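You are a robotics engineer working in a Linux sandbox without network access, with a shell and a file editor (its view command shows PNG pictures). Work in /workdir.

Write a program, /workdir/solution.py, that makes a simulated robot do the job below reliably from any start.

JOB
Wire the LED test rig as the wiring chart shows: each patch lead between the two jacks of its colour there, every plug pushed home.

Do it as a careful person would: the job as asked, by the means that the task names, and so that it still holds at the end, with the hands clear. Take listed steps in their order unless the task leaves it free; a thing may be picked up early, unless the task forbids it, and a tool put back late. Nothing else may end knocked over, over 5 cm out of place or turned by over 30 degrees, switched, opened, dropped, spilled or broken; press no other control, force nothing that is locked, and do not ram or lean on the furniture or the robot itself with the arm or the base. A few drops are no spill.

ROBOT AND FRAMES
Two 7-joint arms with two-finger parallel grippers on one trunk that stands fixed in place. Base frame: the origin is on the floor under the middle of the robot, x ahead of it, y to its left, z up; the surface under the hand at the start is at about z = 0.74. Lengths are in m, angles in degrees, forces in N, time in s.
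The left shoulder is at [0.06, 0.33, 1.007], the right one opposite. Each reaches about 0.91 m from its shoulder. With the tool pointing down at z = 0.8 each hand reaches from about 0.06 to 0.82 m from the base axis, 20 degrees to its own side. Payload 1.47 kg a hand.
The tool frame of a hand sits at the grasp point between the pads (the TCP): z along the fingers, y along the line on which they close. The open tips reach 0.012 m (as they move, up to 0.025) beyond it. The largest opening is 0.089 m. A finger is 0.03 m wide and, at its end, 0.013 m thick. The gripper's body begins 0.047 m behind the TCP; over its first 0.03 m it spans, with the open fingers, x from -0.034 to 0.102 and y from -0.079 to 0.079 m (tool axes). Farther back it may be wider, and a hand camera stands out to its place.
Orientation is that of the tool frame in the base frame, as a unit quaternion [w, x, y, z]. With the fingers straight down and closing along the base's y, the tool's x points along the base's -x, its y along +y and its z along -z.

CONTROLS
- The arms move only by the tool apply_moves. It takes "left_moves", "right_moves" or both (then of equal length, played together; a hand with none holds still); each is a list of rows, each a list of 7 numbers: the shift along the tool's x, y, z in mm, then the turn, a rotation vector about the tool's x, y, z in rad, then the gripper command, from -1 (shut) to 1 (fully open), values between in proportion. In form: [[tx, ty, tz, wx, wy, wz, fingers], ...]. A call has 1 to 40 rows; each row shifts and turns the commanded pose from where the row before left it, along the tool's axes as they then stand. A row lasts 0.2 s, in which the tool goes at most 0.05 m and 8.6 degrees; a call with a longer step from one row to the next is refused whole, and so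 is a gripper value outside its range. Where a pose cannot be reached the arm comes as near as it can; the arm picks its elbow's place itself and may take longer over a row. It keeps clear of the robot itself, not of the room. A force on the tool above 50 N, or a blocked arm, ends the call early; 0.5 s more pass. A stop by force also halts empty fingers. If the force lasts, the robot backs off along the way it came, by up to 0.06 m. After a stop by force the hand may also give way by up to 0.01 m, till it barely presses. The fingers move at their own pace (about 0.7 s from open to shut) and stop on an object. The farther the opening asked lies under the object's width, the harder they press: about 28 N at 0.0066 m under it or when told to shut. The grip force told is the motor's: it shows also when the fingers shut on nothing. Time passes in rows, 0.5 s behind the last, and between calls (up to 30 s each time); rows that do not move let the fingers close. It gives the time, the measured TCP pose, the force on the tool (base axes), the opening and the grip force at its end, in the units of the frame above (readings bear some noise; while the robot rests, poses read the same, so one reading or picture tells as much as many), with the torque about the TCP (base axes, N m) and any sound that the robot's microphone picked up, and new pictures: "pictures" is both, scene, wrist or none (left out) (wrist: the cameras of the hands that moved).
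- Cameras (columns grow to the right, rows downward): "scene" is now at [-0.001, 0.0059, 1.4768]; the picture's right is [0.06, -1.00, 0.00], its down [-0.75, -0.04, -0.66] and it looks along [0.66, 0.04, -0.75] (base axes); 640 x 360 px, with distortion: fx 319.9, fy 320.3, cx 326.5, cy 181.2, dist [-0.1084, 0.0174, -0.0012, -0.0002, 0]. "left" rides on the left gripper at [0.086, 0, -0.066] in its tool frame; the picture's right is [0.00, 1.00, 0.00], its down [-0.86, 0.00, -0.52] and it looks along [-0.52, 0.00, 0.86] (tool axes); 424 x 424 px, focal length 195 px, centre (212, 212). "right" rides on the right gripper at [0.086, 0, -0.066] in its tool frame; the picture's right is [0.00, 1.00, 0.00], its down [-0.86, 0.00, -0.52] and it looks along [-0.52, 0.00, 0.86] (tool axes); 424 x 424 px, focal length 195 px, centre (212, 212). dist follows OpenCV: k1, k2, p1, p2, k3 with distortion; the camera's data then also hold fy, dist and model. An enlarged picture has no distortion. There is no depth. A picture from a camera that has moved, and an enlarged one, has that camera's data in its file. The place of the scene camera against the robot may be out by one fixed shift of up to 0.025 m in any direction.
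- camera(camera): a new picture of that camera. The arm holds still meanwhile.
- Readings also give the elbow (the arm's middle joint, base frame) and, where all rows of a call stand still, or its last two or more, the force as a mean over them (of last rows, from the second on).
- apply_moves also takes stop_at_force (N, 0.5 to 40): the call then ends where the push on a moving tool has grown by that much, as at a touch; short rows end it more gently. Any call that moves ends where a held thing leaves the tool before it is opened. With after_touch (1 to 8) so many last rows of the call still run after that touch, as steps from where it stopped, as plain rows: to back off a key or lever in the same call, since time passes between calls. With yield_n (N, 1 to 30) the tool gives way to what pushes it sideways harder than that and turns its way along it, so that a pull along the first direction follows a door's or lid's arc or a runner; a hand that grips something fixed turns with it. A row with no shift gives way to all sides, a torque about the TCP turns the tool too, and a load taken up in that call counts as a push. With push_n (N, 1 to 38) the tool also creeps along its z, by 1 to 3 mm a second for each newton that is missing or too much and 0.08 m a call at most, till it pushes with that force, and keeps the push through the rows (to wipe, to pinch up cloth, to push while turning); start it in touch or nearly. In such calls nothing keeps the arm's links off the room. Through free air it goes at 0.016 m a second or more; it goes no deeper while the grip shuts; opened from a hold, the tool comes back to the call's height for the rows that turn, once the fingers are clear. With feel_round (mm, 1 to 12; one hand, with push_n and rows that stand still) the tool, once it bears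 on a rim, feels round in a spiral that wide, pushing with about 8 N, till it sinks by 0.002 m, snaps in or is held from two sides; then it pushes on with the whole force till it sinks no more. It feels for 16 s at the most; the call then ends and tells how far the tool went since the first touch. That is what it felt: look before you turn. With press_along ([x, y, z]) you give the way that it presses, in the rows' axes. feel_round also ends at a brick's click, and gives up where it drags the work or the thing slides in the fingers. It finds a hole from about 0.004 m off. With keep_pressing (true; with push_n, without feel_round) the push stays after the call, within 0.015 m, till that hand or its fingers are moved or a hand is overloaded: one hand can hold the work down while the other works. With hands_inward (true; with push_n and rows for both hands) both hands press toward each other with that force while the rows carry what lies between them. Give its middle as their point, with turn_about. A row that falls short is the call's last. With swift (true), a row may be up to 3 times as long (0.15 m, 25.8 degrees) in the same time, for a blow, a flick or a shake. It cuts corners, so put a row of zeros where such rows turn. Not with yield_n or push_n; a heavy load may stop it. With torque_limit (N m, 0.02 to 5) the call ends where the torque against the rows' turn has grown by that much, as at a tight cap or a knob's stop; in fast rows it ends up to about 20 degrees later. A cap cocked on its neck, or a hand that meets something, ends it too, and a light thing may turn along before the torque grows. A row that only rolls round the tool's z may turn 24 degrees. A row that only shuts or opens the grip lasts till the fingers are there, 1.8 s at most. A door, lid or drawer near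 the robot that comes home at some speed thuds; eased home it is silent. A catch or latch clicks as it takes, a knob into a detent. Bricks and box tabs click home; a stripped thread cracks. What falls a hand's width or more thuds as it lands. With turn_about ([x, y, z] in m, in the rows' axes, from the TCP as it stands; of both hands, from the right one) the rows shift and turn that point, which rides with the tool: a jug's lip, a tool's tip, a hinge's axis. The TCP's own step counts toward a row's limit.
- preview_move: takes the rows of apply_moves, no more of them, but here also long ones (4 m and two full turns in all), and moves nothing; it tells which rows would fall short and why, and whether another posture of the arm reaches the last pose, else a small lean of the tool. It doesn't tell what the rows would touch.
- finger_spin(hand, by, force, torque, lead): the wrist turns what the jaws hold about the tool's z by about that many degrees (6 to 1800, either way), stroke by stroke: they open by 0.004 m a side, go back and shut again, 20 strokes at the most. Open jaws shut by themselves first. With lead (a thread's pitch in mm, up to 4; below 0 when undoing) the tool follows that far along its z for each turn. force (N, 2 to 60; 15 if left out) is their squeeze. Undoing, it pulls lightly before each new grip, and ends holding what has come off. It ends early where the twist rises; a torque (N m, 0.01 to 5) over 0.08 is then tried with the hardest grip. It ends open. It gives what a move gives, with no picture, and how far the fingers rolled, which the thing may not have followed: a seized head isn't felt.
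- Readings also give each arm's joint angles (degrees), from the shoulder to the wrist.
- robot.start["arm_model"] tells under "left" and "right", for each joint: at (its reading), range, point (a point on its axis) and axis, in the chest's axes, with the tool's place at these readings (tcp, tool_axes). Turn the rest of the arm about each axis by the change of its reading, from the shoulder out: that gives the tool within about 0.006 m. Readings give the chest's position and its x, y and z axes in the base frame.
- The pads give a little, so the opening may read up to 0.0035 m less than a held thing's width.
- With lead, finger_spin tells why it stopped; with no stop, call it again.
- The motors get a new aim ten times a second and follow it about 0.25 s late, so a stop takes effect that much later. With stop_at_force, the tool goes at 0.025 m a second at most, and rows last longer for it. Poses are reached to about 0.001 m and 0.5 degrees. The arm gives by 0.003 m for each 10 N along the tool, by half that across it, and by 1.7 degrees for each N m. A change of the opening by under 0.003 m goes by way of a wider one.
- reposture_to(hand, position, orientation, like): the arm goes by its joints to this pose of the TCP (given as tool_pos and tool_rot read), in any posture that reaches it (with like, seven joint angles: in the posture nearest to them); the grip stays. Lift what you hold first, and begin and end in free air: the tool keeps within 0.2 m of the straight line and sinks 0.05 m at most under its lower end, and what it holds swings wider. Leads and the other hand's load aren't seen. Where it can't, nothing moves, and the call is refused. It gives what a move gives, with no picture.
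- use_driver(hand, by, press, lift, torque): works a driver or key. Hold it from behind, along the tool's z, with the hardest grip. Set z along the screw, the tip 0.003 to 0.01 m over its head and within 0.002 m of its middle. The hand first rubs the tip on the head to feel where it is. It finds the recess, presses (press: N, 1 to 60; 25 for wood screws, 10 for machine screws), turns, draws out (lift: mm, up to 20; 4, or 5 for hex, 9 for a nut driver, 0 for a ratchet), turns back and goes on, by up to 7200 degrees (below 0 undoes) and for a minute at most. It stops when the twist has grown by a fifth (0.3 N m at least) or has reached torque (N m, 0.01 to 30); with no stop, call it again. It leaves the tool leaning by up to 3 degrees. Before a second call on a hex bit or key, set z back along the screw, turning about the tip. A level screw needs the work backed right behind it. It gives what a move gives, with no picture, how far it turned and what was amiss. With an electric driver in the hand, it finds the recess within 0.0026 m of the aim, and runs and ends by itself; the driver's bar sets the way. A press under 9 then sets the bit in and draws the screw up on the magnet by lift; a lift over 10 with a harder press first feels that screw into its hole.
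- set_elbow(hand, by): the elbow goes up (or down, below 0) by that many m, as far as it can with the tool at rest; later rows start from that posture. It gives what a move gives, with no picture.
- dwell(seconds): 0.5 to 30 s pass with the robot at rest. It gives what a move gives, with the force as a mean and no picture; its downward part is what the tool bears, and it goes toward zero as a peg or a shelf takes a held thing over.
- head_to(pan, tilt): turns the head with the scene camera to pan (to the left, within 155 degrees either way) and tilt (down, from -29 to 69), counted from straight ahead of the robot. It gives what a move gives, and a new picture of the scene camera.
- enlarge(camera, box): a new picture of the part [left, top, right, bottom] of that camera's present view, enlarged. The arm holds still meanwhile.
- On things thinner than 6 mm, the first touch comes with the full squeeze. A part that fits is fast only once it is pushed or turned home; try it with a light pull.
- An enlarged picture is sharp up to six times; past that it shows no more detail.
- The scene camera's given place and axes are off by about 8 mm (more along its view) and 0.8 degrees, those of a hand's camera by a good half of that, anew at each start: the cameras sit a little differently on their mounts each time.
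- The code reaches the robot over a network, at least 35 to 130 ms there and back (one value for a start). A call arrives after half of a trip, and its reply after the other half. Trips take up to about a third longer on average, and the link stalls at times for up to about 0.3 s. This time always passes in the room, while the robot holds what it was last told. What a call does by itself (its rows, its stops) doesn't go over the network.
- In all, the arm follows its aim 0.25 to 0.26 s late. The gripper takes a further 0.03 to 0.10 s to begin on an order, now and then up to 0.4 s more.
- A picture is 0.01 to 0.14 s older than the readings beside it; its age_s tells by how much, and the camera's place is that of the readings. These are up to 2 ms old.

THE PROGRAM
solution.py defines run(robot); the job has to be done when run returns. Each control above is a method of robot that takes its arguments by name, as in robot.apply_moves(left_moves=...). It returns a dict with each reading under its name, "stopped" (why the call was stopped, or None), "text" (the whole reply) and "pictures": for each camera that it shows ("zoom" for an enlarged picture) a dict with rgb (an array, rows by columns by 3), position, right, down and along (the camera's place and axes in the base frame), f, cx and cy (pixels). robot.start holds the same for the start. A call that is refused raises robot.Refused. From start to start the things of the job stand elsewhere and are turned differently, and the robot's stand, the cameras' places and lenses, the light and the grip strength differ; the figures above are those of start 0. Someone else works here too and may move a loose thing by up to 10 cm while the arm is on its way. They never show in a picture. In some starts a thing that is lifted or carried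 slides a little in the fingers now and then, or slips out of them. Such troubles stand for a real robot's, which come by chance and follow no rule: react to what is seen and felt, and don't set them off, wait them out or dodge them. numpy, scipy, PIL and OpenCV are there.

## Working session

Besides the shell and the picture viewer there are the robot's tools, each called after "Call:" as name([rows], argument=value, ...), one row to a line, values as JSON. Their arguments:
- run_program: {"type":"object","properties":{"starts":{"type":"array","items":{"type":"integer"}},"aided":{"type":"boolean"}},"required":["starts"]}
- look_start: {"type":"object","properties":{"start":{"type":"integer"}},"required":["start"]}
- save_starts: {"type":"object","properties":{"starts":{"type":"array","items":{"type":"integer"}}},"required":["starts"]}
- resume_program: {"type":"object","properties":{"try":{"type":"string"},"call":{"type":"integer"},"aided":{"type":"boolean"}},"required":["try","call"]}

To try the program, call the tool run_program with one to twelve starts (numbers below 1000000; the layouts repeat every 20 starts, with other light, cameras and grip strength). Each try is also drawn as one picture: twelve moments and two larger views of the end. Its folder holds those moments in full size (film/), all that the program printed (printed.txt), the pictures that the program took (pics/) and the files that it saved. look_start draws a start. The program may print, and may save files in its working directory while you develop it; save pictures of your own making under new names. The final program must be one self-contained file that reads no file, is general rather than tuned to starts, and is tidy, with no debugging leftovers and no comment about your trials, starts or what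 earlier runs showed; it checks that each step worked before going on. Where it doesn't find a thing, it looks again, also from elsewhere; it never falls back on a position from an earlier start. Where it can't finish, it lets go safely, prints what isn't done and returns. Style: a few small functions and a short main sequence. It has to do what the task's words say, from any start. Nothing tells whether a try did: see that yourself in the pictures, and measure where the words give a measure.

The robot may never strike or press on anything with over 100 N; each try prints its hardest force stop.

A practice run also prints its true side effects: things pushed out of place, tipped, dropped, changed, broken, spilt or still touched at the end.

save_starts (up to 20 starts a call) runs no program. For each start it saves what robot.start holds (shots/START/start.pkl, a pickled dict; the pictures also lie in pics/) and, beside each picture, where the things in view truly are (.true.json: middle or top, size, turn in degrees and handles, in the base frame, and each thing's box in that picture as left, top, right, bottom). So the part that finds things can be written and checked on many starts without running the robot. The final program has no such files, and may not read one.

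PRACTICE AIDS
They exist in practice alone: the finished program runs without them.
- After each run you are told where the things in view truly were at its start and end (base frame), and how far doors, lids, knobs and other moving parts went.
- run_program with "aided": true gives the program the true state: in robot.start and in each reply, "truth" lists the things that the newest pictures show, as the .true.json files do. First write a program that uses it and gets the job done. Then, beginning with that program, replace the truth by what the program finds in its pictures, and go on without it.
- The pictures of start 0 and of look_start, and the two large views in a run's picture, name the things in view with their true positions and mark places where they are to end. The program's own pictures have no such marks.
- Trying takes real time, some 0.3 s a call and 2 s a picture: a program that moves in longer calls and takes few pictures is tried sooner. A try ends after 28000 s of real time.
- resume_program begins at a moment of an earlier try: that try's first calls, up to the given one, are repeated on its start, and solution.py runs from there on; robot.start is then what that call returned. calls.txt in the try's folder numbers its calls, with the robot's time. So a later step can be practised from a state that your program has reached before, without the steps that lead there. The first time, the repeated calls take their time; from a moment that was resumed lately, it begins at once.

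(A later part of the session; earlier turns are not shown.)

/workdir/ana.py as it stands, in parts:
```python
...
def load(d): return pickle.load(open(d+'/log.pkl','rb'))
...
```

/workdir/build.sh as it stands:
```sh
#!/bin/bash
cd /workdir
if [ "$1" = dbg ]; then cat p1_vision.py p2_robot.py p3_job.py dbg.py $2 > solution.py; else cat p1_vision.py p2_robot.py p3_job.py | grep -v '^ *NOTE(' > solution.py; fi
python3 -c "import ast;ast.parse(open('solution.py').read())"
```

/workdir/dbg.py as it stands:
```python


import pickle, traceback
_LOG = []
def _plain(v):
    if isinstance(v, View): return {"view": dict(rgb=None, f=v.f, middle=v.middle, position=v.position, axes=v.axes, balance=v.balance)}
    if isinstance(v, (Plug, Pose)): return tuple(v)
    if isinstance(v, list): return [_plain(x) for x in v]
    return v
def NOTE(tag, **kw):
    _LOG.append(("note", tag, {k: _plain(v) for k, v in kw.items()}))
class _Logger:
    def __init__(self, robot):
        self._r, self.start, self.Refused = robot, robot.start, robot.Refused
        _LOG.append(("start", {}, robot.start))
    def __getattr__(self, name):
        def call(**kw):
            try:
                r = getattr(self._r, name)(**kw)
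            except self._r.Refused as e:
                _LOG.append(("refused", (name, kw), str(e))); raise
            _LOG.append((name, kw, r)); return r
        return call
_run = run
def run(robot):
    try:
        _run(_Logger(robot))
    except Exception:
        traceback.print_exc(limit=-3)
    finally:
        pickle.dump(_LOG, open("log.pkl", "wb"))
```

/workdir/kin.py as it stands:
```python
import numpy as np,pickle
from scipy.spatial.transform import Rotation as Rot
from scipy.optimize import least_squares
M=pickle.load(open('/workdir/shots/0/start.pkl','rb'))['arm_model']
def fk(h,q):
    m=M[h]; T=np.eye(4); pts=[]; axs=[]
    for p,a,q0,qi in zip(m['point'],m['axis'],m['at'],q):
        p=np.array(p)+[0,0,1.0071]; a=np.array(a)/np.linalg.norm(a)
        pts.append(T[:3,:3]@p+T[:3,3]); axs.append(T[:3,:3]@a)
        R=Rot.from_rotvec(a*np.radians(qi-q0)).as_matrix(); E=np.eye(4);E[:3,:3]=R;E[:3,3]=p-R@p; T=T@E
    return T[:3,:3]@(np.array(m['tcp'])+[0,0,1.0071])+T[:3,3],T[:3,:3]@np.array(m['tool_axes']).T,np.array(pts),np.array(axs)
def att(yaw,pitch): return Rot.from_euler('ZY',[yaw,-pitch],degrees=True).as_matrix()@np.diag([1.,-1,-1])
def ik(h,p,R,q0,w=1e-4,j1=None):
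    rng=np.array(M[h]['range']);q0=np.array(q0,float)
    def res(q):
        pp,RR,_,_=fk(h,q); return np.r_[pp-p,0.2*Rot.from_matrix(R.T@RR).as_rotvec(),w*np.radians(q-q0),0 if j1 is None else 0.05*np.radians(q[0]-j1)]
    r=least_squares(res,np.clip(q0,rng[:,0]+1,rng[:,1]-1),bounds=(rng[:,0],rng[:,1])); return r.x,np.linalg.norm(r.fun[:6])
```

Call:
run_program(starts=[18,20,21,22,23,24,25,26,27,28], aided=true)

```text
start 18: the program ran to its end; ended at 446 s after 251 calls; force stops 0; side effects: none; picture: runs/021_start18/film.png
truly, at the start (base frame, m): red patch lead middle [0.483, 0.0, 0.743]; red banana plug middle [0.478, 0.192, 0.746], turned -80.0 degrees; red banana plug middle [0.486, -0.193, 0.746], turned -78.0 degrees; yellow patch lead middle [0.412, 0.02, 0.743]; yellow banana plug middle [0.41, 0.213, 0.746], turned -106.0 degrees; yellow banana plug middle [0.414, -0.172, 0.746], turned -79.0 degrees; green patch lead middle [0.526, 0.008, 0.743]; green banana plug middle [0.533, 0.2, 0.746], turned -79.0 degrees; green banana plug middle [0.518, -0.184, 0.746], turned -75.0 degrees; blue patch lead middle [0.448, -0.018, 0.743]; blue banana plug middle [0.442, 0.174, 0.746], turned -107.0 degrees; blue banana plug middle [0.453, -0.21, 0.746], turned -75.0 degrees; heat sink middle [0.495, 0.28, 0.791], turned -90.0 degrees; smoothing capacitor middle [0.415, 0.276, 0.765], turned -90.0 degrees; smoothing capacitor middle [0.415, 0.33, 0.765], turned -90.0 degrees; fuse carrier middle [0.495, 0.333, 0.765], turned -90.0 degrees
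truly, at the end (base frame, m): red patch lead middle [0.633, 0.054, 0.858]; red banana plug middle [0.596, 0.163, 0.795], turned -7.0 degrees; red banana plug middle [0.596, -0.069, 0.795], turned -169.0 degrees; yellow patch lead middle [0.589, -0.195, 0.821]; yellow banana plug middle [0.596, -0.117, 0.795], turned -15.0 degrees; yellow banana plug middle [0.596, -0.185, 0.795], turned -174.0 degrees; green patch lead middle [0.61, -0.092, 0.857]; green banana plug middle [0.596, 0.047, 0.795], turned -12.0 degrees; green banana plug middle [0.596, -0.233, 0.795], turned -175.0 degrees; blue patch lead middle [0.637, 0.076, 0.856]; blue banana plug middle [0.596, 0.115, 0.795], turned -9.0 degrees; blue banana plug middle [0.596, -0.001, 0.795], turned -167.0 degrees; yellow duster middle [0.349, -0.441, 0.761]; cube relay middle [0.495, 0.384, 0.78], turned -90.0 degrees; square rectifier middle [0.415, 0.384, 0.755], turned -90.0 degrees; smoothing capacitor middle [0.415, 0.33, 0.765], turned -90.0 degrees
All four leads are plugged in.

start 20: the program ran to its end; ended at 450 s after 256 calls; force stops 0; side effects: none; picture: runs/021_start20/film.png
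truly, at the start (base frame, m): red patch lead middle [0.592, 0.003, 0.743]; red banana plug middle [0.594, 0.195, 0.746], turned -82.0 degrees; red banana plug middle [0.59, -0.19, 0.746], turned -80.0 degrees; yellow patch lead middle [0.503, -0.027, 0.743]; yellow banana plug middle [0.508, 0.166, 0.746], turned -108.0 degrees; yellow banana plug middle [0.498, -0.219, 0.746], turned -81.0 degrees; green patch lead middle [0.632, -0.003, 0.743]; green banana plug middle [0.628, 0.19, 0.746], turned -75.0 degrees; green banana plug middle [0.636, -0.195, 0.746], turned -72.0 degrees; blue patch lead middle [0.558, -0.019, 0.743]; blue banana plug middle [0.558, 0.173, 0.746], turned -109.0 degrees; blue banana plug middle [0.556, -0.212, 0.746], turned -77.0 degrees; yellow duster middle [0.449, -0.441, 0.761]; smoothing capacitor middle [0.515, 0.276, 0.765], turned -90.0 degrees; heat sink middle [0.595, 0.28, 0.791], turned -90.0 degrees; smoothing capacitor middle [0.515, 0.33, 0.765], turned -90.0 degrees
truly, at the end (base frame, m): red patch lead middle [0.724, 0.05, 0.873]; red banana plug middle [0.696, 0.163, 0.795], turned -6.0 degrees; red banana plug middle [0.696, -0.069, 0.795], turned -171.0 degrees; yellow patch lead middle [0.689, -0.196, 0.822]; yellow banana plug middle [0.696, -0.117, 0.795], turned -14.0 degrees; yellow banana plug middle [0.696, -0.185, 0.795], turned -175.0 degrees; green patch lead middle [0.708, -0.092, 0.859]; green banana plug middle [0.696, 0.047, 0.795], turned -9.0 degrees; green banana plug middle [0.696, -0.233, 0.795], turned -177.0 degrees; blue patch lead middle [0.743, 0.062, 0.875]; blue banana plug middle [0.696, 0.115, 0.795], turned -7.0 degrees; blue banana plug middle [0.696, -0.001, 0.795], turned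 -169.0 degrees; yellow duster middle [0.449, -0.441, 0.761]; square rectifier middle [0.515, 0.384, 0.755], turned -90.0 degrees; smoothing capacitor middle [0.515, 0.33, 0.765], turned -90.0 degrees; smoothing capacitor middle [0.515, 0.276, 0.765], turned -90.0 degrees
All four leads are plugged in.

start 21: the program ran to its end; ended at 559 s after 310 calls; force stops 0; side effects: none; picture: runs/021_start21/film.png
truly, at the start (base frame, m): red patch lead middle [0.537, -0.137, 0.743]; red banana plug middle [0.525, 0.055, 0.746], turned -77.0 degrees; red banana plug middle [0.548, -0.329, 0.746], turned -76.0 degrees; yellow patch lead middle [0.446, -0.09, 0.743]; yellow banana plug middle [0.442, 0.103, 0.746], turned -105.0 degrees; yellow banana plug middle [0.451, -0.282, 0.746], turned -78.0 degrees; green patch lead middle [0.59, -0.119, 0.743]; green banana plug middle [0.592, 0.074, 0.746], turned -77.0 degrees; green banana plug middle [0.588, -0.311, 0.746], turned -73.0 degrees; blue patch lead middle [0.488, -0.083, 0.743]; blue banana plug middle [0.488, 0.109, 0.746], turned -109.0 degrees; blue banana plug middle [0.487, -0.276, 0.746], turned -77.0 degrees; smoothing capacitor middle [0.465, 0.176, 0.765], turned -90.0 degrees; heat sink middle [0.545, 0.18, 0.791], turned -90.0 degrees; smoothing capacitor middle [0.465, 0.23, 0.765], turned -90.0 degrees; fuse carrier middle [0.545, 0.233, 0.765], turned -90.0 degrees
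truly, at the end (base frame, m): red patch lead middle [0.676, -0.054, 0.869]; red banana plug middle [0.646, 0.063, 0.795], turned -10.0 degrees; red banana plug middle [0.646, -0.169, 0.795], turned -174.0 degrees; yellow patch lead middle [0.642, -0.303, 0.833]; yellow banana plug middle [0.646, -0.217, 0.795], turned -15.0 degrees; yellow banana plug middle [0.646, -0.285, 0.795], turned -178.0 degrees; green patch lead middle [0.658, -0.192, 0.857]; green banana plug middle [0.646, -0.053, 0.795], turned -13.0 degrees; green banana plug middle [0.646, -0.333, 0.795], turned 179.0 degrees; blue patch lead middle [0.637, -0.025, 0.808]; blue banana plug middle [0.646, 0.015, 0.795], turned -12.0 degrees; blue banana plug middle [0.646, -0.101, 0.795], turned -171.0 degrees; yellow duster middle [0.399, -0.541, 0.761]; square rectifier middle [0.465, 0.284, 0.755], turned -90.0 degrees; supply chassis middle [0.53, 0.475, 0.774], turned -90.0 degrees; cube relay middle [0.545, 0.284, 0.78], turned -90.0 degrees
All four leads are plugged in.

start 22: the program ran to its end; ended at 553 s after 298 calls; force stops 0; side effects: none; picture: runs/021_start22/film.png
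truly, at the start (base frame, m): red patch lead middle [0.483, -0.125, 0.743]; red banana plug middle [0.482, 0.067, 0.746], turned -81.0 degrees; red banana plug middle [0.483, -0.318, 0.746], turned -79.0 degrees; yellow patch lead middle [0.39, -0.144, 0.743]; yellow banana plug middle [0.383, 0.049, 0.746], turned -104.0 degrees; yellow banana plug middle [0.397, -0.336, 0.746], turned -77.0 degrees; green patch lead middle [0.536, -0.124, 0.743]; green banana plug middle [0.528, 0.068, 0.746], turned -74.0 degrees; green banana plug middle [0.543, -0.317, 0.746], turned -71.0 degrees; blue patch lead middle [0.44, -0.102, 0.743]; blue banana plug middle [0.426, 0.09, 0.746], turned -105.0 degrees; blue banana plug middle [0.453, -0.294, 0.746], turned -73.0 degrees; heat sink middle [0.495, 0.18, 0.791], turned -90.0 degrees; smoothing capacitor middle [0.415, 0.176, 0.765], turned -90.0 degrees; fuse carrier middle [0.495, 0.233, 0.765], turned -90.0 degrees; smoothing capacitor middle [0.415, 0.23, 0.765], turned -90.0 degrees
truly, at the end (base frame, m): red patch lead middle [0.636, -0.05, 0.857]; red banana plug middle [0.596, 0.063, 0.795], turned -11.0 degrees; red banana plug middle [0.596, -0.169, 0.795], turned -173.0 degrees; yellow patch lead middle [0.59, -0.296, 0.821]; yellow banana plug middle [0.596, -0.217, 0.795], turned -14.0 degrees; yellow banana plug middle [0.596, -0.285, 0.795], turned -179.0 degrees; green patch lead middle [0.608, -0.193, 0.857]; green banana plug middle [0.596, -0.053, 0.795], turned -15.0 degrees; green banana plug middle [0.596, -0.333, 0.795], turned -180.0 degrees; blue patch lead middle [0.637, -0.028, 0.855]; blue banana plug middle [0.596, 0.015, 0.795], turned -12.0 degrees; blue banana plug middle [0.596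, -0.101, 0.795], turned -170.0 degrees; yellow duster middle [0.349, -0.541, 0.761]; cube relay middle [0.495, 0.284, 0.78], turned -90.0 degrees; supply chassis middle [0.48, 0.475, 0.774], turned -90.0 degrees; square rectifier middle [0.415, 0.284, 0.755], turned -90.0 degrees
Trying again: the yellow plug slipped in the fingers.
All four leads are plugged in.

start 23: the program ran to its end; ended at 487 s after 271 calls; force stops 0; side effects: none; picture: runs/021_start23/film.png
truly, at the start (base frame, m): red patch lead middle [0.532, 0.037, 0.743]; red banana plug middle [0.527, 0.229, 0.746], turned -79.0 degrees; red banana plug middle [0.537, -0.156, 0.746], turned -78.0 degrees; yellow patch lead middle [0.443, 0.019, 0.743]; yellow banana plug middle [0.441, 0.211, 0.746], turned -106.0 degrees; yellow banana plug middle [0.445, -0.173, 0.746], turned -79.0 degrees; green patch lead middle [0.59, 0.027, 0.743]; green banana plug middle [0.595, 0.219, 0.746], turned -78.0 degrees; green banana plug middle [0.585, -0.166, 0.746], turned -74.0 degrees; blue patch lead middle [0.486, 0.015, 0.743]; blue banana plug middle [0.474, 0.207, 0.746], turned -105.0 degrees; blue banana plug middle [0.498, -0.178, 0.746], turned -73.0 degrees; smoothing capacitor middle [0.465, 0.326, 0.765], turned -90.0 degrees; heat sink middle [0.545, 0.33, 0.791], turned -90.0 degrees; smoothing capacitor middle [0.465, 0.38, 0.765], turned -90.0 degrees; fuse carrier middle [0.545, 0.383, 0.765], turned -90.0 degrees
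truly, at the end (base frame, m): red patch lead middle [0.683, 0.104, 0.856]; red banana plug middle [0.646, 0.213, 0.795], turned -4.0 degrees; red banana plug middle [0.646, -0.019, 0.795], turned -169.0 degrees; yellow patch lead middle [0.639, -0.146, 0.822]; yellow banana plug middle [0.646, -0.067, 0.795], turned -14.0 degrees; yellow banana plug middle [0.646, -0.135, 0.795], turned -173.0 degrees; green patch lead middle [0.659, -0.042, 0.857]; green banana plug middle [0.646, 0.097, 0.795], turned -10.0 degrees; green banana plug middle [0.646, -0.183, 0.795], turned -175.0 degrees; blue patch lead middle [0.676, 0.135, 0.858]; blue banana plug middle [0.646, 0.165, 0.795], turned -7.0 degrees; blue banana plug middle [0.646, 0.049, 0.795], turned -167.0 degrees; yellow duster middle [0.399, -0.391, 0.761]; smoothing capacitor middle [0.465, 0.38, 0.765], turned -90.0 degrees; square rectifier middle [0.465, 0.434, 0.755], turned -90.0 degrees; smoothing capacitor middle [0.465, 0.326, 0.765], turned -90.0 degrees
All four leads are plugged in.

start 24: the program ran to its end; ended at 520 s after 307 calls; force stops 0; side effects: none; picture: runs/021_start24/film.png
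truly, at the start (base frame, m): red patch lead middle [0.477, -0.092, 0.743]; red banana plug middle [0.476, 0.101, 0.746], turned -81.0 degrees; red banana plug middle [0.477, -0.284, 0.746], turned -79.0 degrees; yellow patch lead middle [0.389, -0.036, 0.743]; yellow banana plug middle [0.402, 0.156, 0.746], turned -111.0 degrees; yellow banana plug middle [0.375, -0.228, 0.746], turned -83.0 degrees; green patch lead middle [0.528, -0.032, 0.743]; green banana plug middle [0.529, 0.161, 0.746], turned -77.0 degrees; green banana plug middle [0.527, -0.224, 0.746], turned -73.0 degrees; blue patch lead middle [0.444, -0.085, 0.743]; blue banana plug middle [0.444, 0.108, 0.746], turned -105.0 degrees; blue banana plug middle [0.444, -0.277, 0.746], turned -81.0 degrees; heat sink middle [0.495, 0.23, 0.791], turned -90.0 degrees; smoothing capacitor middle [0.415, 0.226, 0.765], turned -90.0 degrees; smoothing capacitor middle [0.415, 0.28, 0.765], turned -90.0 degrees; fuse carrier middle [0.495, 0.283, 0.765], turned -90.0 degrees
truly, at the end (base frame, m): red patch lead middle [0.631, 0.001, 0.857]; red banana plug middle [0.596, 0.113, 0.795], turned -8.0 degrees; red banana plug middle [0.596, -0.119, 0.795], turned -171.0 degrees; yellow patch lead middle [0.592, -0.252, 0.832]; yellow banana plug middle [0.596, -0.167, 0.795], turned -15.0 degrees; yellow banana plug middle [0.596, -0.235, 0.795], turned -176.0 degrees; green patch lead middle [0.612, -0.142, 0.854]; green banana plug middle [0.596, -0.003, 0.795], turned -13.0 degrees; green banana plug middle [0.596, -0.283, 0.795], turned -177.0 degrees; blue patch lead middle [0.641, 0.021, 0.846]; blue banana plug middle [0.596, 0.065, 0.795], turned -10.0 degrees; blue banana plug middle [0.596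, -0.051, 0.795], turned -168.0 degrees; yellow duster middle [0.349, -0.491, 0.761]; cube relay middle [0.495, 0.334, 0.78], turned -90.0 degrees; square rectifier middle [0.415, 0.334, 0.755], turned -90.0 degrees; smoothing capacitor middle [0.415, 0.28, 0.765], turned -90.0 degrees
All four leads are plugged in.

start 25: the program ran to its end; ended at 540 s after 299 calls; force stops 0; side effects: none; picture: runs/021_start25/film.png
truly, at the start (base frame, m): red patch lead middle [0.481, -0.119, 0.743]; red banana plug middle [0.485, 0.074, 0.746], turned -82.0 degrees; red banana plug middle [0.477, -0.311, 0.746], turned -80.0 degrees; yellow patch lead middle [0.386, -0.132, 0.743]; yellow banana plug middle [0.378, 0.06, 0.746], turned -104.0 degrees; yellow banana plug middle [0.395, -0.325, 0.746], turned -77.0 degrees; green patch lead middle [0.529, -0.117, 0.743]; green banana plug middle [0.522, 0.075, 0.746], turned -75.0 degrees; green banana plug middle [0.535, -0.309, 0.746], turned -71.0 degrees; blue patch lead middle [0.435, -0.137, 0.743]; blue banana plug middle [0.427, 0.056, 0.746], turned -106.0 degrees; blue banana plug middle [0.442, -0.329, 0.746], turned -74.0 degrees; heat sink middle [0.495, 0.18, 0.791], turned -90.0 degrees; smoothing capacitor middle [0.415, 0.176, 0.765], turned -90.0 degrees; blue screen cloth middle [0.569, -0.534, 0.75]; smoothing capacitor middle [0.415, 0.23, 0.765], turned -90.0 degrees
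truly, at the end (base frame, m): red patch lead middle [0.603, -0.05, 0.84]; red banana plug middle [0.596, 0.063, 0.795], turned -10.0 degrees; red banana plug middle [0.596, -0.169, 0.795], turned -173.0 degrees; yellow patch lead middle [0.589, -0.296, 0.822]; yellow banana plug middle [0.596, -0.217, 0.795], turned -15.0 degrees; yellow banana plug middle [0.596, -0.285, 0.795], turned -178.0 degrees; green patch lead middle [0.607, -0.192, 0.859]; green banana plug middle [0.596, -0.053, 0.795], turned -14.0 degrees; green banana plug middle [0.596, -0.333, 0.795], turned 180.0 degrees; blue patch lead middle [0.619, -0.039, 0.897]; blue banana plug middle [0.596, 0.015, 0.795], turned -11.0 degrees; blue banana plug middle [0.596, -0.101, 0.795], turned -171.0 degrees; yellow duster middle [0.349, -0.541, 0.761]; supply chassis middle [0.48, 0.475, 0.774], turned -90.0 degrees; cube relay middle [0.495, 0.284, 0.78], turned -90.0 degrees; square rectifier middle [0.415, 0.284, 0.755], turned -90.0 degrees
All four leads are plugged in.

start 26: the program ran to its end; ended at 432 s after 245 calls; force stops 0; side effects: none; picture: runs/021_start26/film.png
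truly, at the start (base frame, m): red patch lead middle [0.485, -0.082, 0.743]; red banana plug middle [0.483, 0.111, 0.746], turned -80.0 degrees; red banana plug middle [0.487, -0.274, 0.746], turned -78.0 degrees; yellow patch lead middle [0.399, -0.096, 0.743]; yellow banana plug middle [0.389, 0.097, 0.746], turned -104.0 degrees; yellow banana plug middle [0.408, -0.288, 0.746], turned -77.0 degrees; green patch lead middle [0.532, -0.043, 0.743]; green banana plug middle [0.527, 0.15, 0.746], turned -75.0 degrees; green banana plug middle [0.537, -0.235, 0.746], turned -71.0 degrees; blue patch lead middle [0.44, -0.091, 0.743]; blue banana plug middle [0.434, 0.102, 0.746], turned -107.0 degrees; blue banana plug middle [0.446, -0.283, 0.746], turned -75.0 degrees; heat sink middle [0.495, 0.23, 0.791], turned -90.0 degrees; smoothing capacitor middle [0.415, 0.226, 0.765], turned -90.0 degrees; fuse carrier middle [0.495, 0.283, 0.765], turned -90.0 degrees; smoothing capacitor middle [0.415, 0.28, 0.765], turned -90.0 degrees
truly, at the end (base frame, m): red patch lead middle [0.602, -0.001, 0.841]; red banana plug middle [0.596, 0.113, 0.795], turned -9.0 degrees; red banana plug middle [0.596, -0.119, 0.795], turned -171.0 degrees; yellow patch lead middle [0.589, -0.246, 0.821]; yellow banana plug middle [0.596, -0.167, 0.795], turned -15.0 degrees; yellow banana plug middle [0.596, -0.235, 0.795], turned -176.0 degrees; green patch lead middle [0.605, -0.142, 0.86]; green banana plug middle [0.596, -0.003, 0.795], turned -13.0 degrees; green banana plug middle [0.596, -0.283, 0.795], turned -177.0 degrees; blue patch lead middle [0.614, 0.011, 0.899]; blue banana plug middle [0.596, 0.065, 0.795], turned -10.0 degrees; blue banana plug middle [0.596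, -0.051, 0.795], turned -168.0 degrees; yellow duster middle [0.349, -0.491, 0.761]; cube relay middle [0.495, 0.334, 0.78], turned -90.0 degrees; square rectifier middle [0.415, 0.334, 0.755], turned -90.0 degrees; smoothing capacitor middle [0.415, 0.28, 0.765], turned -90.0 degrees
All four leads are plugged in.

start 27: the program ran to its end; ended at 489 s after 270 calls; force stops 0; side effects: none; picture: runs/021_start27/film.png
truly, at the start (base frame, m): red patch lead middle [0.585, 0.013, 0.743]; red banana plug middle [0.58, 0.205, 0.746], turned -79.0 degrees; red banana plug middle [0.59, -0.179, 0.746], turned -77.0 degrees; yellow patch lead middle [0.504, 0.014, 0.743]; yellow banana plug middle [0.505, 0.206, 0.746], turned -107.0 degrees; yellow banana plug middle [0.503, -0.179, 0.746], turned -80.0 degrees; green patch lead middle [0.635, 0.042, 0.743]; green banana plug middle [0.629, 0.234, 0.746], turned -75.0 degrees; green banana plug middle [0.641, -0.151, 0.746], turned -71.0 degrees; blue patch lead middle [0.548, 0.001, 0.743]; blue banana plug middle [0.547, 0.194, 0.746], turned -108.0 degrees; blue banana plug middle [0.549, -0.191, 0.746], turned -76.0 degrees; smoothing capacitor middle [0.515, 0.326, 0.765], turned -90.0 degrees; heat sink middle [0.595, 0.33, 0.791], turned -90.0 degrees; smoothing capacitor middle [0.515, 0.38, 0.765], turned -90.0 degrees; yellow duster middle [0.449, -0.391, 0.761]
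truly, at the end (base frame, m): red patch lead middle [0.731, 0.102, 0.864]; red banana plug middle [0.696, 0.213, 0.795], turned -4.0 degrees; red banana plug middle [0.696, -0.019, 0.795], turned -170.0 degrees; yellow patch lead middle [0.689, -0.145, 0.821]; yellow banana plug middle [0.696, -0.067, 0.795], turned -13.0 degrees; yellow banana plug middle [0.696, -0.135, 0.795], turned -173.0 degrees; green patch lead middle [0.711, -0.042, 0.854]; green banana plug middle [0.696, 0.097, 0.795], turned -9.0 degrees; green banana plug middle [0.696, -0.183, 0.795], turned -174.0 degrees; blue patch lead middle [0.734, 0.125, 0.86]; blue banana plug middle [0.696, 0.165, 0.795], turned -6.0 degrees; blue banana plug middle [0.696, 0.049, 0.795], turned -167.0 degrees; yellow duster middle [0.449, -0.391, 0.761]; smoothing capacitor middle [0.515, 0.38, 0.765], turned -90.0 degrees; square rectifier middle [0.515, 0.434, 0.755], turned -90.0 degrees; smoothing capacitor middle [0.515, 0.326, 0.765], turned -90.0 degrees
All four leads are plugged in.

start 28: the program ran to its end; ended at 459 s after 258 calls; force stops 0; side effects: none; picture: runs/021_start28/film.png
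truly, at the start (base frame, m): red patch lead middle [0.54, -0.101, 0.743]; red banana plug middle [0.537, 0.091, 0.746], turned -80.0 degrees; red banana plug middle [0.542, -0.294, 0.746], turned -78.0 degrees; yellow patch lead middle [0.44, -0.088, 0.743]; yellow banana plug middle [0.432, 0.104, 0.746], turned -104.0 degrees; yellow banana plug middle [0.449, -0.28, 0.746], turned -77.0 degrees; green patch lead middle [0.585, -0.085, 0.743]; green banana plug middle [0.577, 0.107, 0.746], turned -74.0 degrees; green banana plug middle [0.593, -0.277, 0.746], turned -70.0 degrees; blue patch lead middle [0.495, -0.044, 0.743]; blue banana plug middle [0.487, 0.148, 0.746], turned -107.0 degrees; blue banana plug middle [0.501, -0.237, 0.746], turned -75.0 degrees; heat sink middle [0.545, 0.23, 0.791], turned -90.0 degrees; smoothing capacitor middle [0.465, 0.226, 0.765], turned -90.0 degrees; smoothing capacitor middle [0.465, 0.28, 0.765], turned -90.0 degrees; fuse carrier middle [0.545, 0.283, 0.765], turned -90.0 degrees
truly, at the end (base frame, m): red patch lead middle [0.677, -0.005, 0.869]; red banana plug middle [0.646, 0.113, 0.795], turned -8.0 degrees; red banana plug middle [0.646, -0.119, 0.795], turned -172.0 degrees; yellow patch lead middle [0.639, -0.246, 0.821]; yellow banana plug middle [0.646, -0.167, 0.795], turned -15.0 degrees; yellow banana plug middle [0.646, -0.235, 0.795], turned -176.0 degrees; green patch lead middle [0.659, -0.142, 0.856]; green banana plug middle [0.646, -0.003, 0.795], turned 11.0 degrees; green banana plug middle [0.646, -0.283, 0.795], turned -178.0 degrees; blue patch lead middle [0.637, 0.025, 0.81]; blue banana plug middle [0.646, 0.065, 0.795], turned -9.0 degrees; blue banana plug middle [0.646,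 -0.051, 0.795], turned -170.0 degrees; yellow duster middle [0.399, -0.491, 0.761]; square rectifier middle [0.465, 0.334, 0.755], turned -90.0 degrees; smoothing capacitor middle [0.465, 0.28, 0.765], turned -90.0 degrees; cube relay middle [0.545, 0.334, 0.78], turned -90.0 degrees
All four leads are plugged in.
```

```bash
cd /workdir
for i in 1:vision 2:robot 3:job; do cp p${i%:*}_${i#*:}.py old_p${i%:*}_v4.py; done; ./build.sh; cp solution.py good_v4.py; python3 rep.py runs/021_start* | cut -c1-170
```

```text
== runs/021_start18 down [3, 0, 2, 0, 0, 0, 0, 0, -1] tip [-18, -17, -18, -17, -18, -18, -17, -18]
   121 ('red', 4) home ('green', 2, 0.78, 5)
== runs/021_start20 down [3, 0, 4, -1, 2, 0, 1, 0, 0, 1] tip [-17, -17, -18, -18, -17, -18, -17, -18]
   129 ('red', 4) home ('green', 2, 0.61, 1)
   130 ('red', 4) home ('green', 2, 0.68, 1)
== runs/021_start21 down [4, 2, 3, 1, 1, 0, 1, 1, 0, 0, -1] tip [-17, -19, -18, -17, -18, -17, -18, -18]
   9 l None left hand out of rea(row 6: the arm is stretched; short by 0.004 m and 2.0 degrees)
   222 ('blue', 1) event ('left', 0, -25.0, 0.015, array([-162.,  248.,  -41.]), 140, array([-150.,  220.,  -41.]))
== runs/021_start22 down [2, 4, 1, 0, -1, -1, 0, 0, 0, -1] tip [-17, -17, -17, -9, -14, -16, -18, -18, -18]
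   9 l None left hand out of rea(row 6: the arm is stretched; short by 0.007 m and 3.0 degrees)
   135 l ('red', 0) SLID [-3.6 -0.4  0. ] tilt 6 F [-0.3, 0.2, 0.5] z 0.846
   230 l ('yellow', 5) SLID [-3.3  0.8 -0.6] tilt 14 F [0.6, -0.5, 0.4] z 0.851
   234 ('yellow', 5) setback the yellow plug slipped in the fingers
   289 ('yellow', 6) home ('green', 7, 0.63, 5)
   290 ('yellow', 6) home ('green', 7, 0.69, 4)
   294 ('yellow', 6) home ('green', 7, 0.6, 1)
   295 l ('yellow', 6) left hand out of rea(row 21: the arm would meet the other arm; short by 0.021 m and 3
== runs/021_start23 down [4, 1, 3, -1, 0, 1, 0, 1, -1, 2] tip [-17, -17, -18, -18, -18, -17, -18, -19]
   134 ('red', 4) home ('green', 2, 0.77, 4)
== runs/021_start24 down [2, 0, 0, 0, 1, 0, 0, 0] tip [-18, -18, -18, -17, -18, -17, -17, -17]
== runs/021_start25 down [1, 4, 1, 0, 1, 1, 0, -1, 0] tip [-18, -18, -18, -18, -18, -18, -18, -18]
   185 ('red', 0) home ('green', 2, 0.72, 2)
   210 ('blue', 3) home ('green', 2, 0.72, 2)
   286 ('yellow', 6) home ('green', 7, 0.54, 11)
   287 ('yellow', 6) home ('green', 7, 0.61, 1)
   291 ('yellow', 6) home ('green', 7, 0.59, 1)
   292 l ('yellow', 6) left hand out of rea(row 21: the arm would meet the other arm; short by 0.022 m and 3
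   295 ('yellow', 6) home ('green', 7, 0.69, 3)
== runs/021_start26 down [0, 4, 1, 1, 0, 1, -1, -1, -1] tip [-18, -18, -18, -18, -18, -18, -18, -18]
   244 ('yellow', 6) home ('green', 7, 0.72, 1)
== runs/021_start27 down [0, 3, 2, 2, 0, 0, 1, -1, 2] tip [-17, -18, -18, -17, -18, -18, -18, -18]
   120 ('red', 4) home ('green', 2, 0.64, 2)
   121 ('red', 4) home ('green', 2, 0.68, 2)
   125 ('red', 4) home ('green', 2, 0.67, 1)
   128 l ('red', 4) left hand out of rea(row 4: the arm would meet the robot's body; short by 0.018 m and 
   129 ('red', 4) home ('green', 2, 0.59, 1)
== runs/021_start28 down [1, 4, 1, 0, 0, 0, -1, 0, 0, 0] tip [-18, -18, -17, -17, -18, -18, -18, -18]
   17 REFUSED reposture_to it found no way there; nothing moved
   18 l None left hand out of rea(row 6: joint 6, 7 at its end (1 is at the shoulder); short by 0.0
   168 ('blue', 1) event ('left', 0, -25.0, 0.015, array([-165.,  240.,  -41.]), 144, array([-160.,  220.,  -41.]))
   256 ('yellow', 6) home ('green', 7, 0.7, 3)
```

```bash
cd /workdir && cat > moved.py <<'E'
import sys,numpy as np
from ana import load
for d in sys.argv[1:]:
    n=0; last={}; touched=set(); out=[]
    for e in load(d):
        if e[0]=='note':
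            if e[1]=='job': cur=e[2]['info'][0]
            if e[1]=='down': touched.add(cur)
            continue
        if e[0]=='refused': continue
        n+=e[0]!='start'
        for t in e[2].get('truth',[]):
            if 'plug' in t['name'] or 'centre' not in t or t['name'].split()[0] in touched and 'lead' in t['name']: continue
            L=last.setdefault(t['name'],[])
            if L and min(np.linalg.norm(np.array(t['centre'])-c) for c in L)>0.008 and not('capacitor' in t['name'] and len(L)<2): out.append((n,t['name'],np.round(1000*(np.array(t['centre'])-L[-1])).tolist()))
            if not L or min(np.linalg.norm(np.array(t['centre'])-c) for c in L)>0.008: L.append(np.array(t['centre']))
    if out: print(d,out[:6])
E
python3 moved.py runs/021_start* runs/01[149]_start* runs/020_start*; python3 ana.py runs/021_start28 1 24 | cut -c1-220; python3 ana.py runs/021_start22 133 162 | cut -c1-150
```

```text
1 rep l 0  t2 [ 379  420 1020] F [0 0 0] w88.6 [  -5  -29   -9  135   -4   74 -101] wz1267
2 rep r 0  t4 [ 380 -420 1020] F [1 1 0] w88.7 [  -5  -29   -8  135   -4   74 -102] wz1267
5 app l 15  t9 [590  27 928] F [-1  2  0] w22.1 [  17   36    8   73   14   79 -115] wz1171
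7 app l 9  t12 [584  47 928] F [ 0  0 -1] w22.1 [ 17  20   5 102  28  52 -85] wz1149
9 app l 8  t14 [595 -31 912] F [0 1 1] w22.1 [ 40  53  -5  46  -6  92 -43] wz1165
11 app l 11  t17 [590  44 916] F [ 0  0 -1] w22.1 [ 17  13  14 124  53   8 -66] wz1086
13 app l 9  t19 [540  21 897] F [ 0  0 -1] w22.1 [ 19  37  43 118  73 -62 -46] wz996
15 app l 5  t21 [565 -56 911] F [ 0 -1  1] w22.1 [ 15  38  48 100  89 -44 -86] wz1082
17 app l 15  t24 [472 182 991] F [ 0 -1  0] w22.1 [ -42   29   85  103  142  -64 -147] wz1245
   REFUSED reposture_to it found no way there; nothing moved
18 app l 12  t26 [ 422  310 1005] F [-1  0  1] w22.1 [ -60   65  115  112  123  -94 -176] wz1260 left hand out of reach, approached as far as the arm can: row 6 (row 6: joint 6, 7 at its end (1 is at the shoulder); short
   # 18 learned ('left', array([-1.5,  2.8, -9. , -3.5, -4.1, -7.3]), array([645.5, -85. , 787.2]), 0.1, [7, 5, 5, 8, 6, 8])
19 app r 12  t31 [ 605 -194  931] F [0 0 0] w21.7 [   8   29   -1   83   16   80 -132] wz1180
21 app r 9  t34 [ 595 -211  930] F [-1  1  0] w21.7 [   8   16   -4  106   30   61 -102] wz1162
23 app r 8  t36 [ 608 -134  913] F [0 1 0] w21.7 [ 31  31  -8  83  -8  74 -54] wz1162
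133 app l 16  t235 [501  68 852] F [ 0  1 -1] w12.7 [110  64 -70 153   1 -45  69] wz931
   # 134 hold
   # 134 refit (array([-0.6, -0. , 25.9]), 69.1)
135 app l 7  t237 [573  68 846] F [0 0 0] w12.7 [ 96  72 -67 140   2 -48  70] wz909
136 app l 6  t239 [572  68 834] F [-1  1  1] w12.7 [ 96  74 -66 140   4 -48  70] wz897
137 app l 17  stop_=5 t241 [572  68 833] F [1 0 2] w12.7 [ 96  74 -65 140   5 -49  70] wz896 STOP 7: touch
   # 137 dab [-0.   0.1  3.5]
138 app l 3  t242 [573  68 834] F [0 1 0] w12.7 [ 95  73 -66 140   4 -48  70] wz899
139 app l 3  t243 [574  69 834] F [ 0  1 -1] w12.7 [ 95  73 -66 139   4 -48  70] wz899
140 app l 3  t245 [574  68 834] F [0 0 0] w12.7 [ 95  74 -65 139   4 -49  70] wz897
141 app l 3  t246 [574  68 834] F [ 0  0 -1] w12.7 [ 96  74 -66 139   4 -48  70] wz898
142 app l 18  stop_=5 t250 [576  67 827] F [ 1  0 -2] w12.7 [ 95  74 -64 138   6 -49  70] wz889 STOP 15: touch
   # 142 dab [ 3.3 -0.9 -3.4]
143 app l 21  stop_=16 t253 [575  67 821] F [ 0 -1  0] w12.7 [ 95  76 -63 138   8 -49  70] wz881 STOP 14: touch
   # 143 entered [ 3.1 -1.  -8.7]
144 app l 10  t256 [572  68 850] F [-1  1  0] w12.7 [ 96  68 -67 141   2 -47  67] wz915
145 app l 6  t257 [502  69 851] F [0 0 0] w12.7 [110  68 -66 153   9 -47  68] wz912
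   # 146 hold
   # 146 refit (array([-1.1, -0. , 24.5]), 70.5)
147 app l 7  t260 [575  67 844] F [0 0 0] w12.7 [ 96  73 -66 140   5 -48  69] wz902
148 app l 6  t262 [574  67 833] F [0 0 0] w12.7 [ 96  75 -64 139   8 -49  69] wz889
149 app l 3  t263 [574  68 834] F [1 0 0] w12.7 [ 96  74 -65 139   7 -49  69] wz892
150 app l 3  t264 [573  68 834] F [ 1  0 -1] w12.7 [ 95  75 -64 139   8 -49  69] wz889
151 app l 3  t265 [574  68 833] F [ 0  0 -1] w12.7 [ 95  74 -64 139   7 -49  69] wz891
152 app l 17  stop_=5 t267 [573  68 831] F [-1 -1  0] w12.7 [ 95  74 -64 139   7 -49  69] wz889 STOP 7: touch
   # 152 dab [-0.9  0.1  1. ]
153 app l 4  t269 [576  68 834] F [0 0 0] w12.7 [ 95  74 -64 139   7 -49  69] wz889
154 app l 3  t270 [576  67 834] F [0 0 0] w12.7 [ 95  75 -64 139   8 -49  68] wz889
155 app l 3  t271 [575  68 833] F [1 0 0] w12.7 [ 95  74 -64 139   7 -49  68] wz891
156 app l 3  t272 [575  67 833] F [ 0 -1 -1] w12.7 [ 95  75 -64 139   8 -49  68] wz888
157 app l 17  stop_=5 t274 [575  68 833] F [ 0 -1  0] w12.7 [ 95  75 -64 139   8 -49  68] wz888 STOP 7: touch
   # 157 dab [ 1.5 -0.1  3.5]
158 app l 4  t276 [571  68 832] F [ 0 -1 -1] w12.7 [ 95  74 -64 140   7 -49  68] wz889
159 app l 3  t277 [572  67 834] F [0 0 0] w12.7 [ 96  74 -64 139   8 -49  68] wz889
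160 app l 3  t278 [572  67 834] F [ 0  0 -1] w12.7 [ 96  74 -64 139   8 -49  68] wz889
161 app l 3  t280 [572  68 833] F [1 0 0] w12.7 [ 96  74 -64 140   8 -49  68] wz888
162 app l 17  stop_=5 t284 [572  68 823] F [2 1 2] w12.7 [ 95  76 -63 139  10 -49  68] wz879
   # 162 dab [-1.2  0.  -6.3]
```

```bash
cd /workdir && python3 ana.py runs/021_start28 33 66 | grep -E " l |REF" | cut -c1-200; cat > parks.py <<'E'
import sys,numpy as np
from ana import load
rows=[]
for d in sys.argv[1:]:
    q={}; t=0; pos={}
    for e in load(d):
        if e[0] in('apply_moves','reposture_to','start'):
            r=e[2]
            if e[0]=='reposture_to' and t>0:
                h=e[1]['hand']; rows.append([*np.abs(np.array(r[h+'_joint angles'])-q[h]),r['time']-t])
            t=r['time']
            for h in('left','right'): q[h]=np.array(r[h+'_joint angles'])
rows=np.array(rows); print(len(rows)); print(np.percentile(rows,[50,90,100],axis=0).round(0))
E
python3 parks.py runs/011_* runs/014_* ; python3 parks.py runs/021_*
```

```text
57 rep l 0  t97 [ 380  420 1020] F [-1  0  0] w22.1 [  -6  -29   -8  135   -4   74 -102] wz1267
103
[[ 50.   9.  26.  37.  32. 112. 109.   3.]
 [153.  72. 119.  46. 143. 130. 170.   5.]
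 [180.  90. 152.  46. 166. 168. 264.   6.]]
122
[[ 52.  14.  45.  15.  44.  32.  69.   4.]
 [142.  70. 121.  28. 175. 138. 121.   5.]
 [176.  94. 152.  39. 180. 168. 259.   6.]]
```

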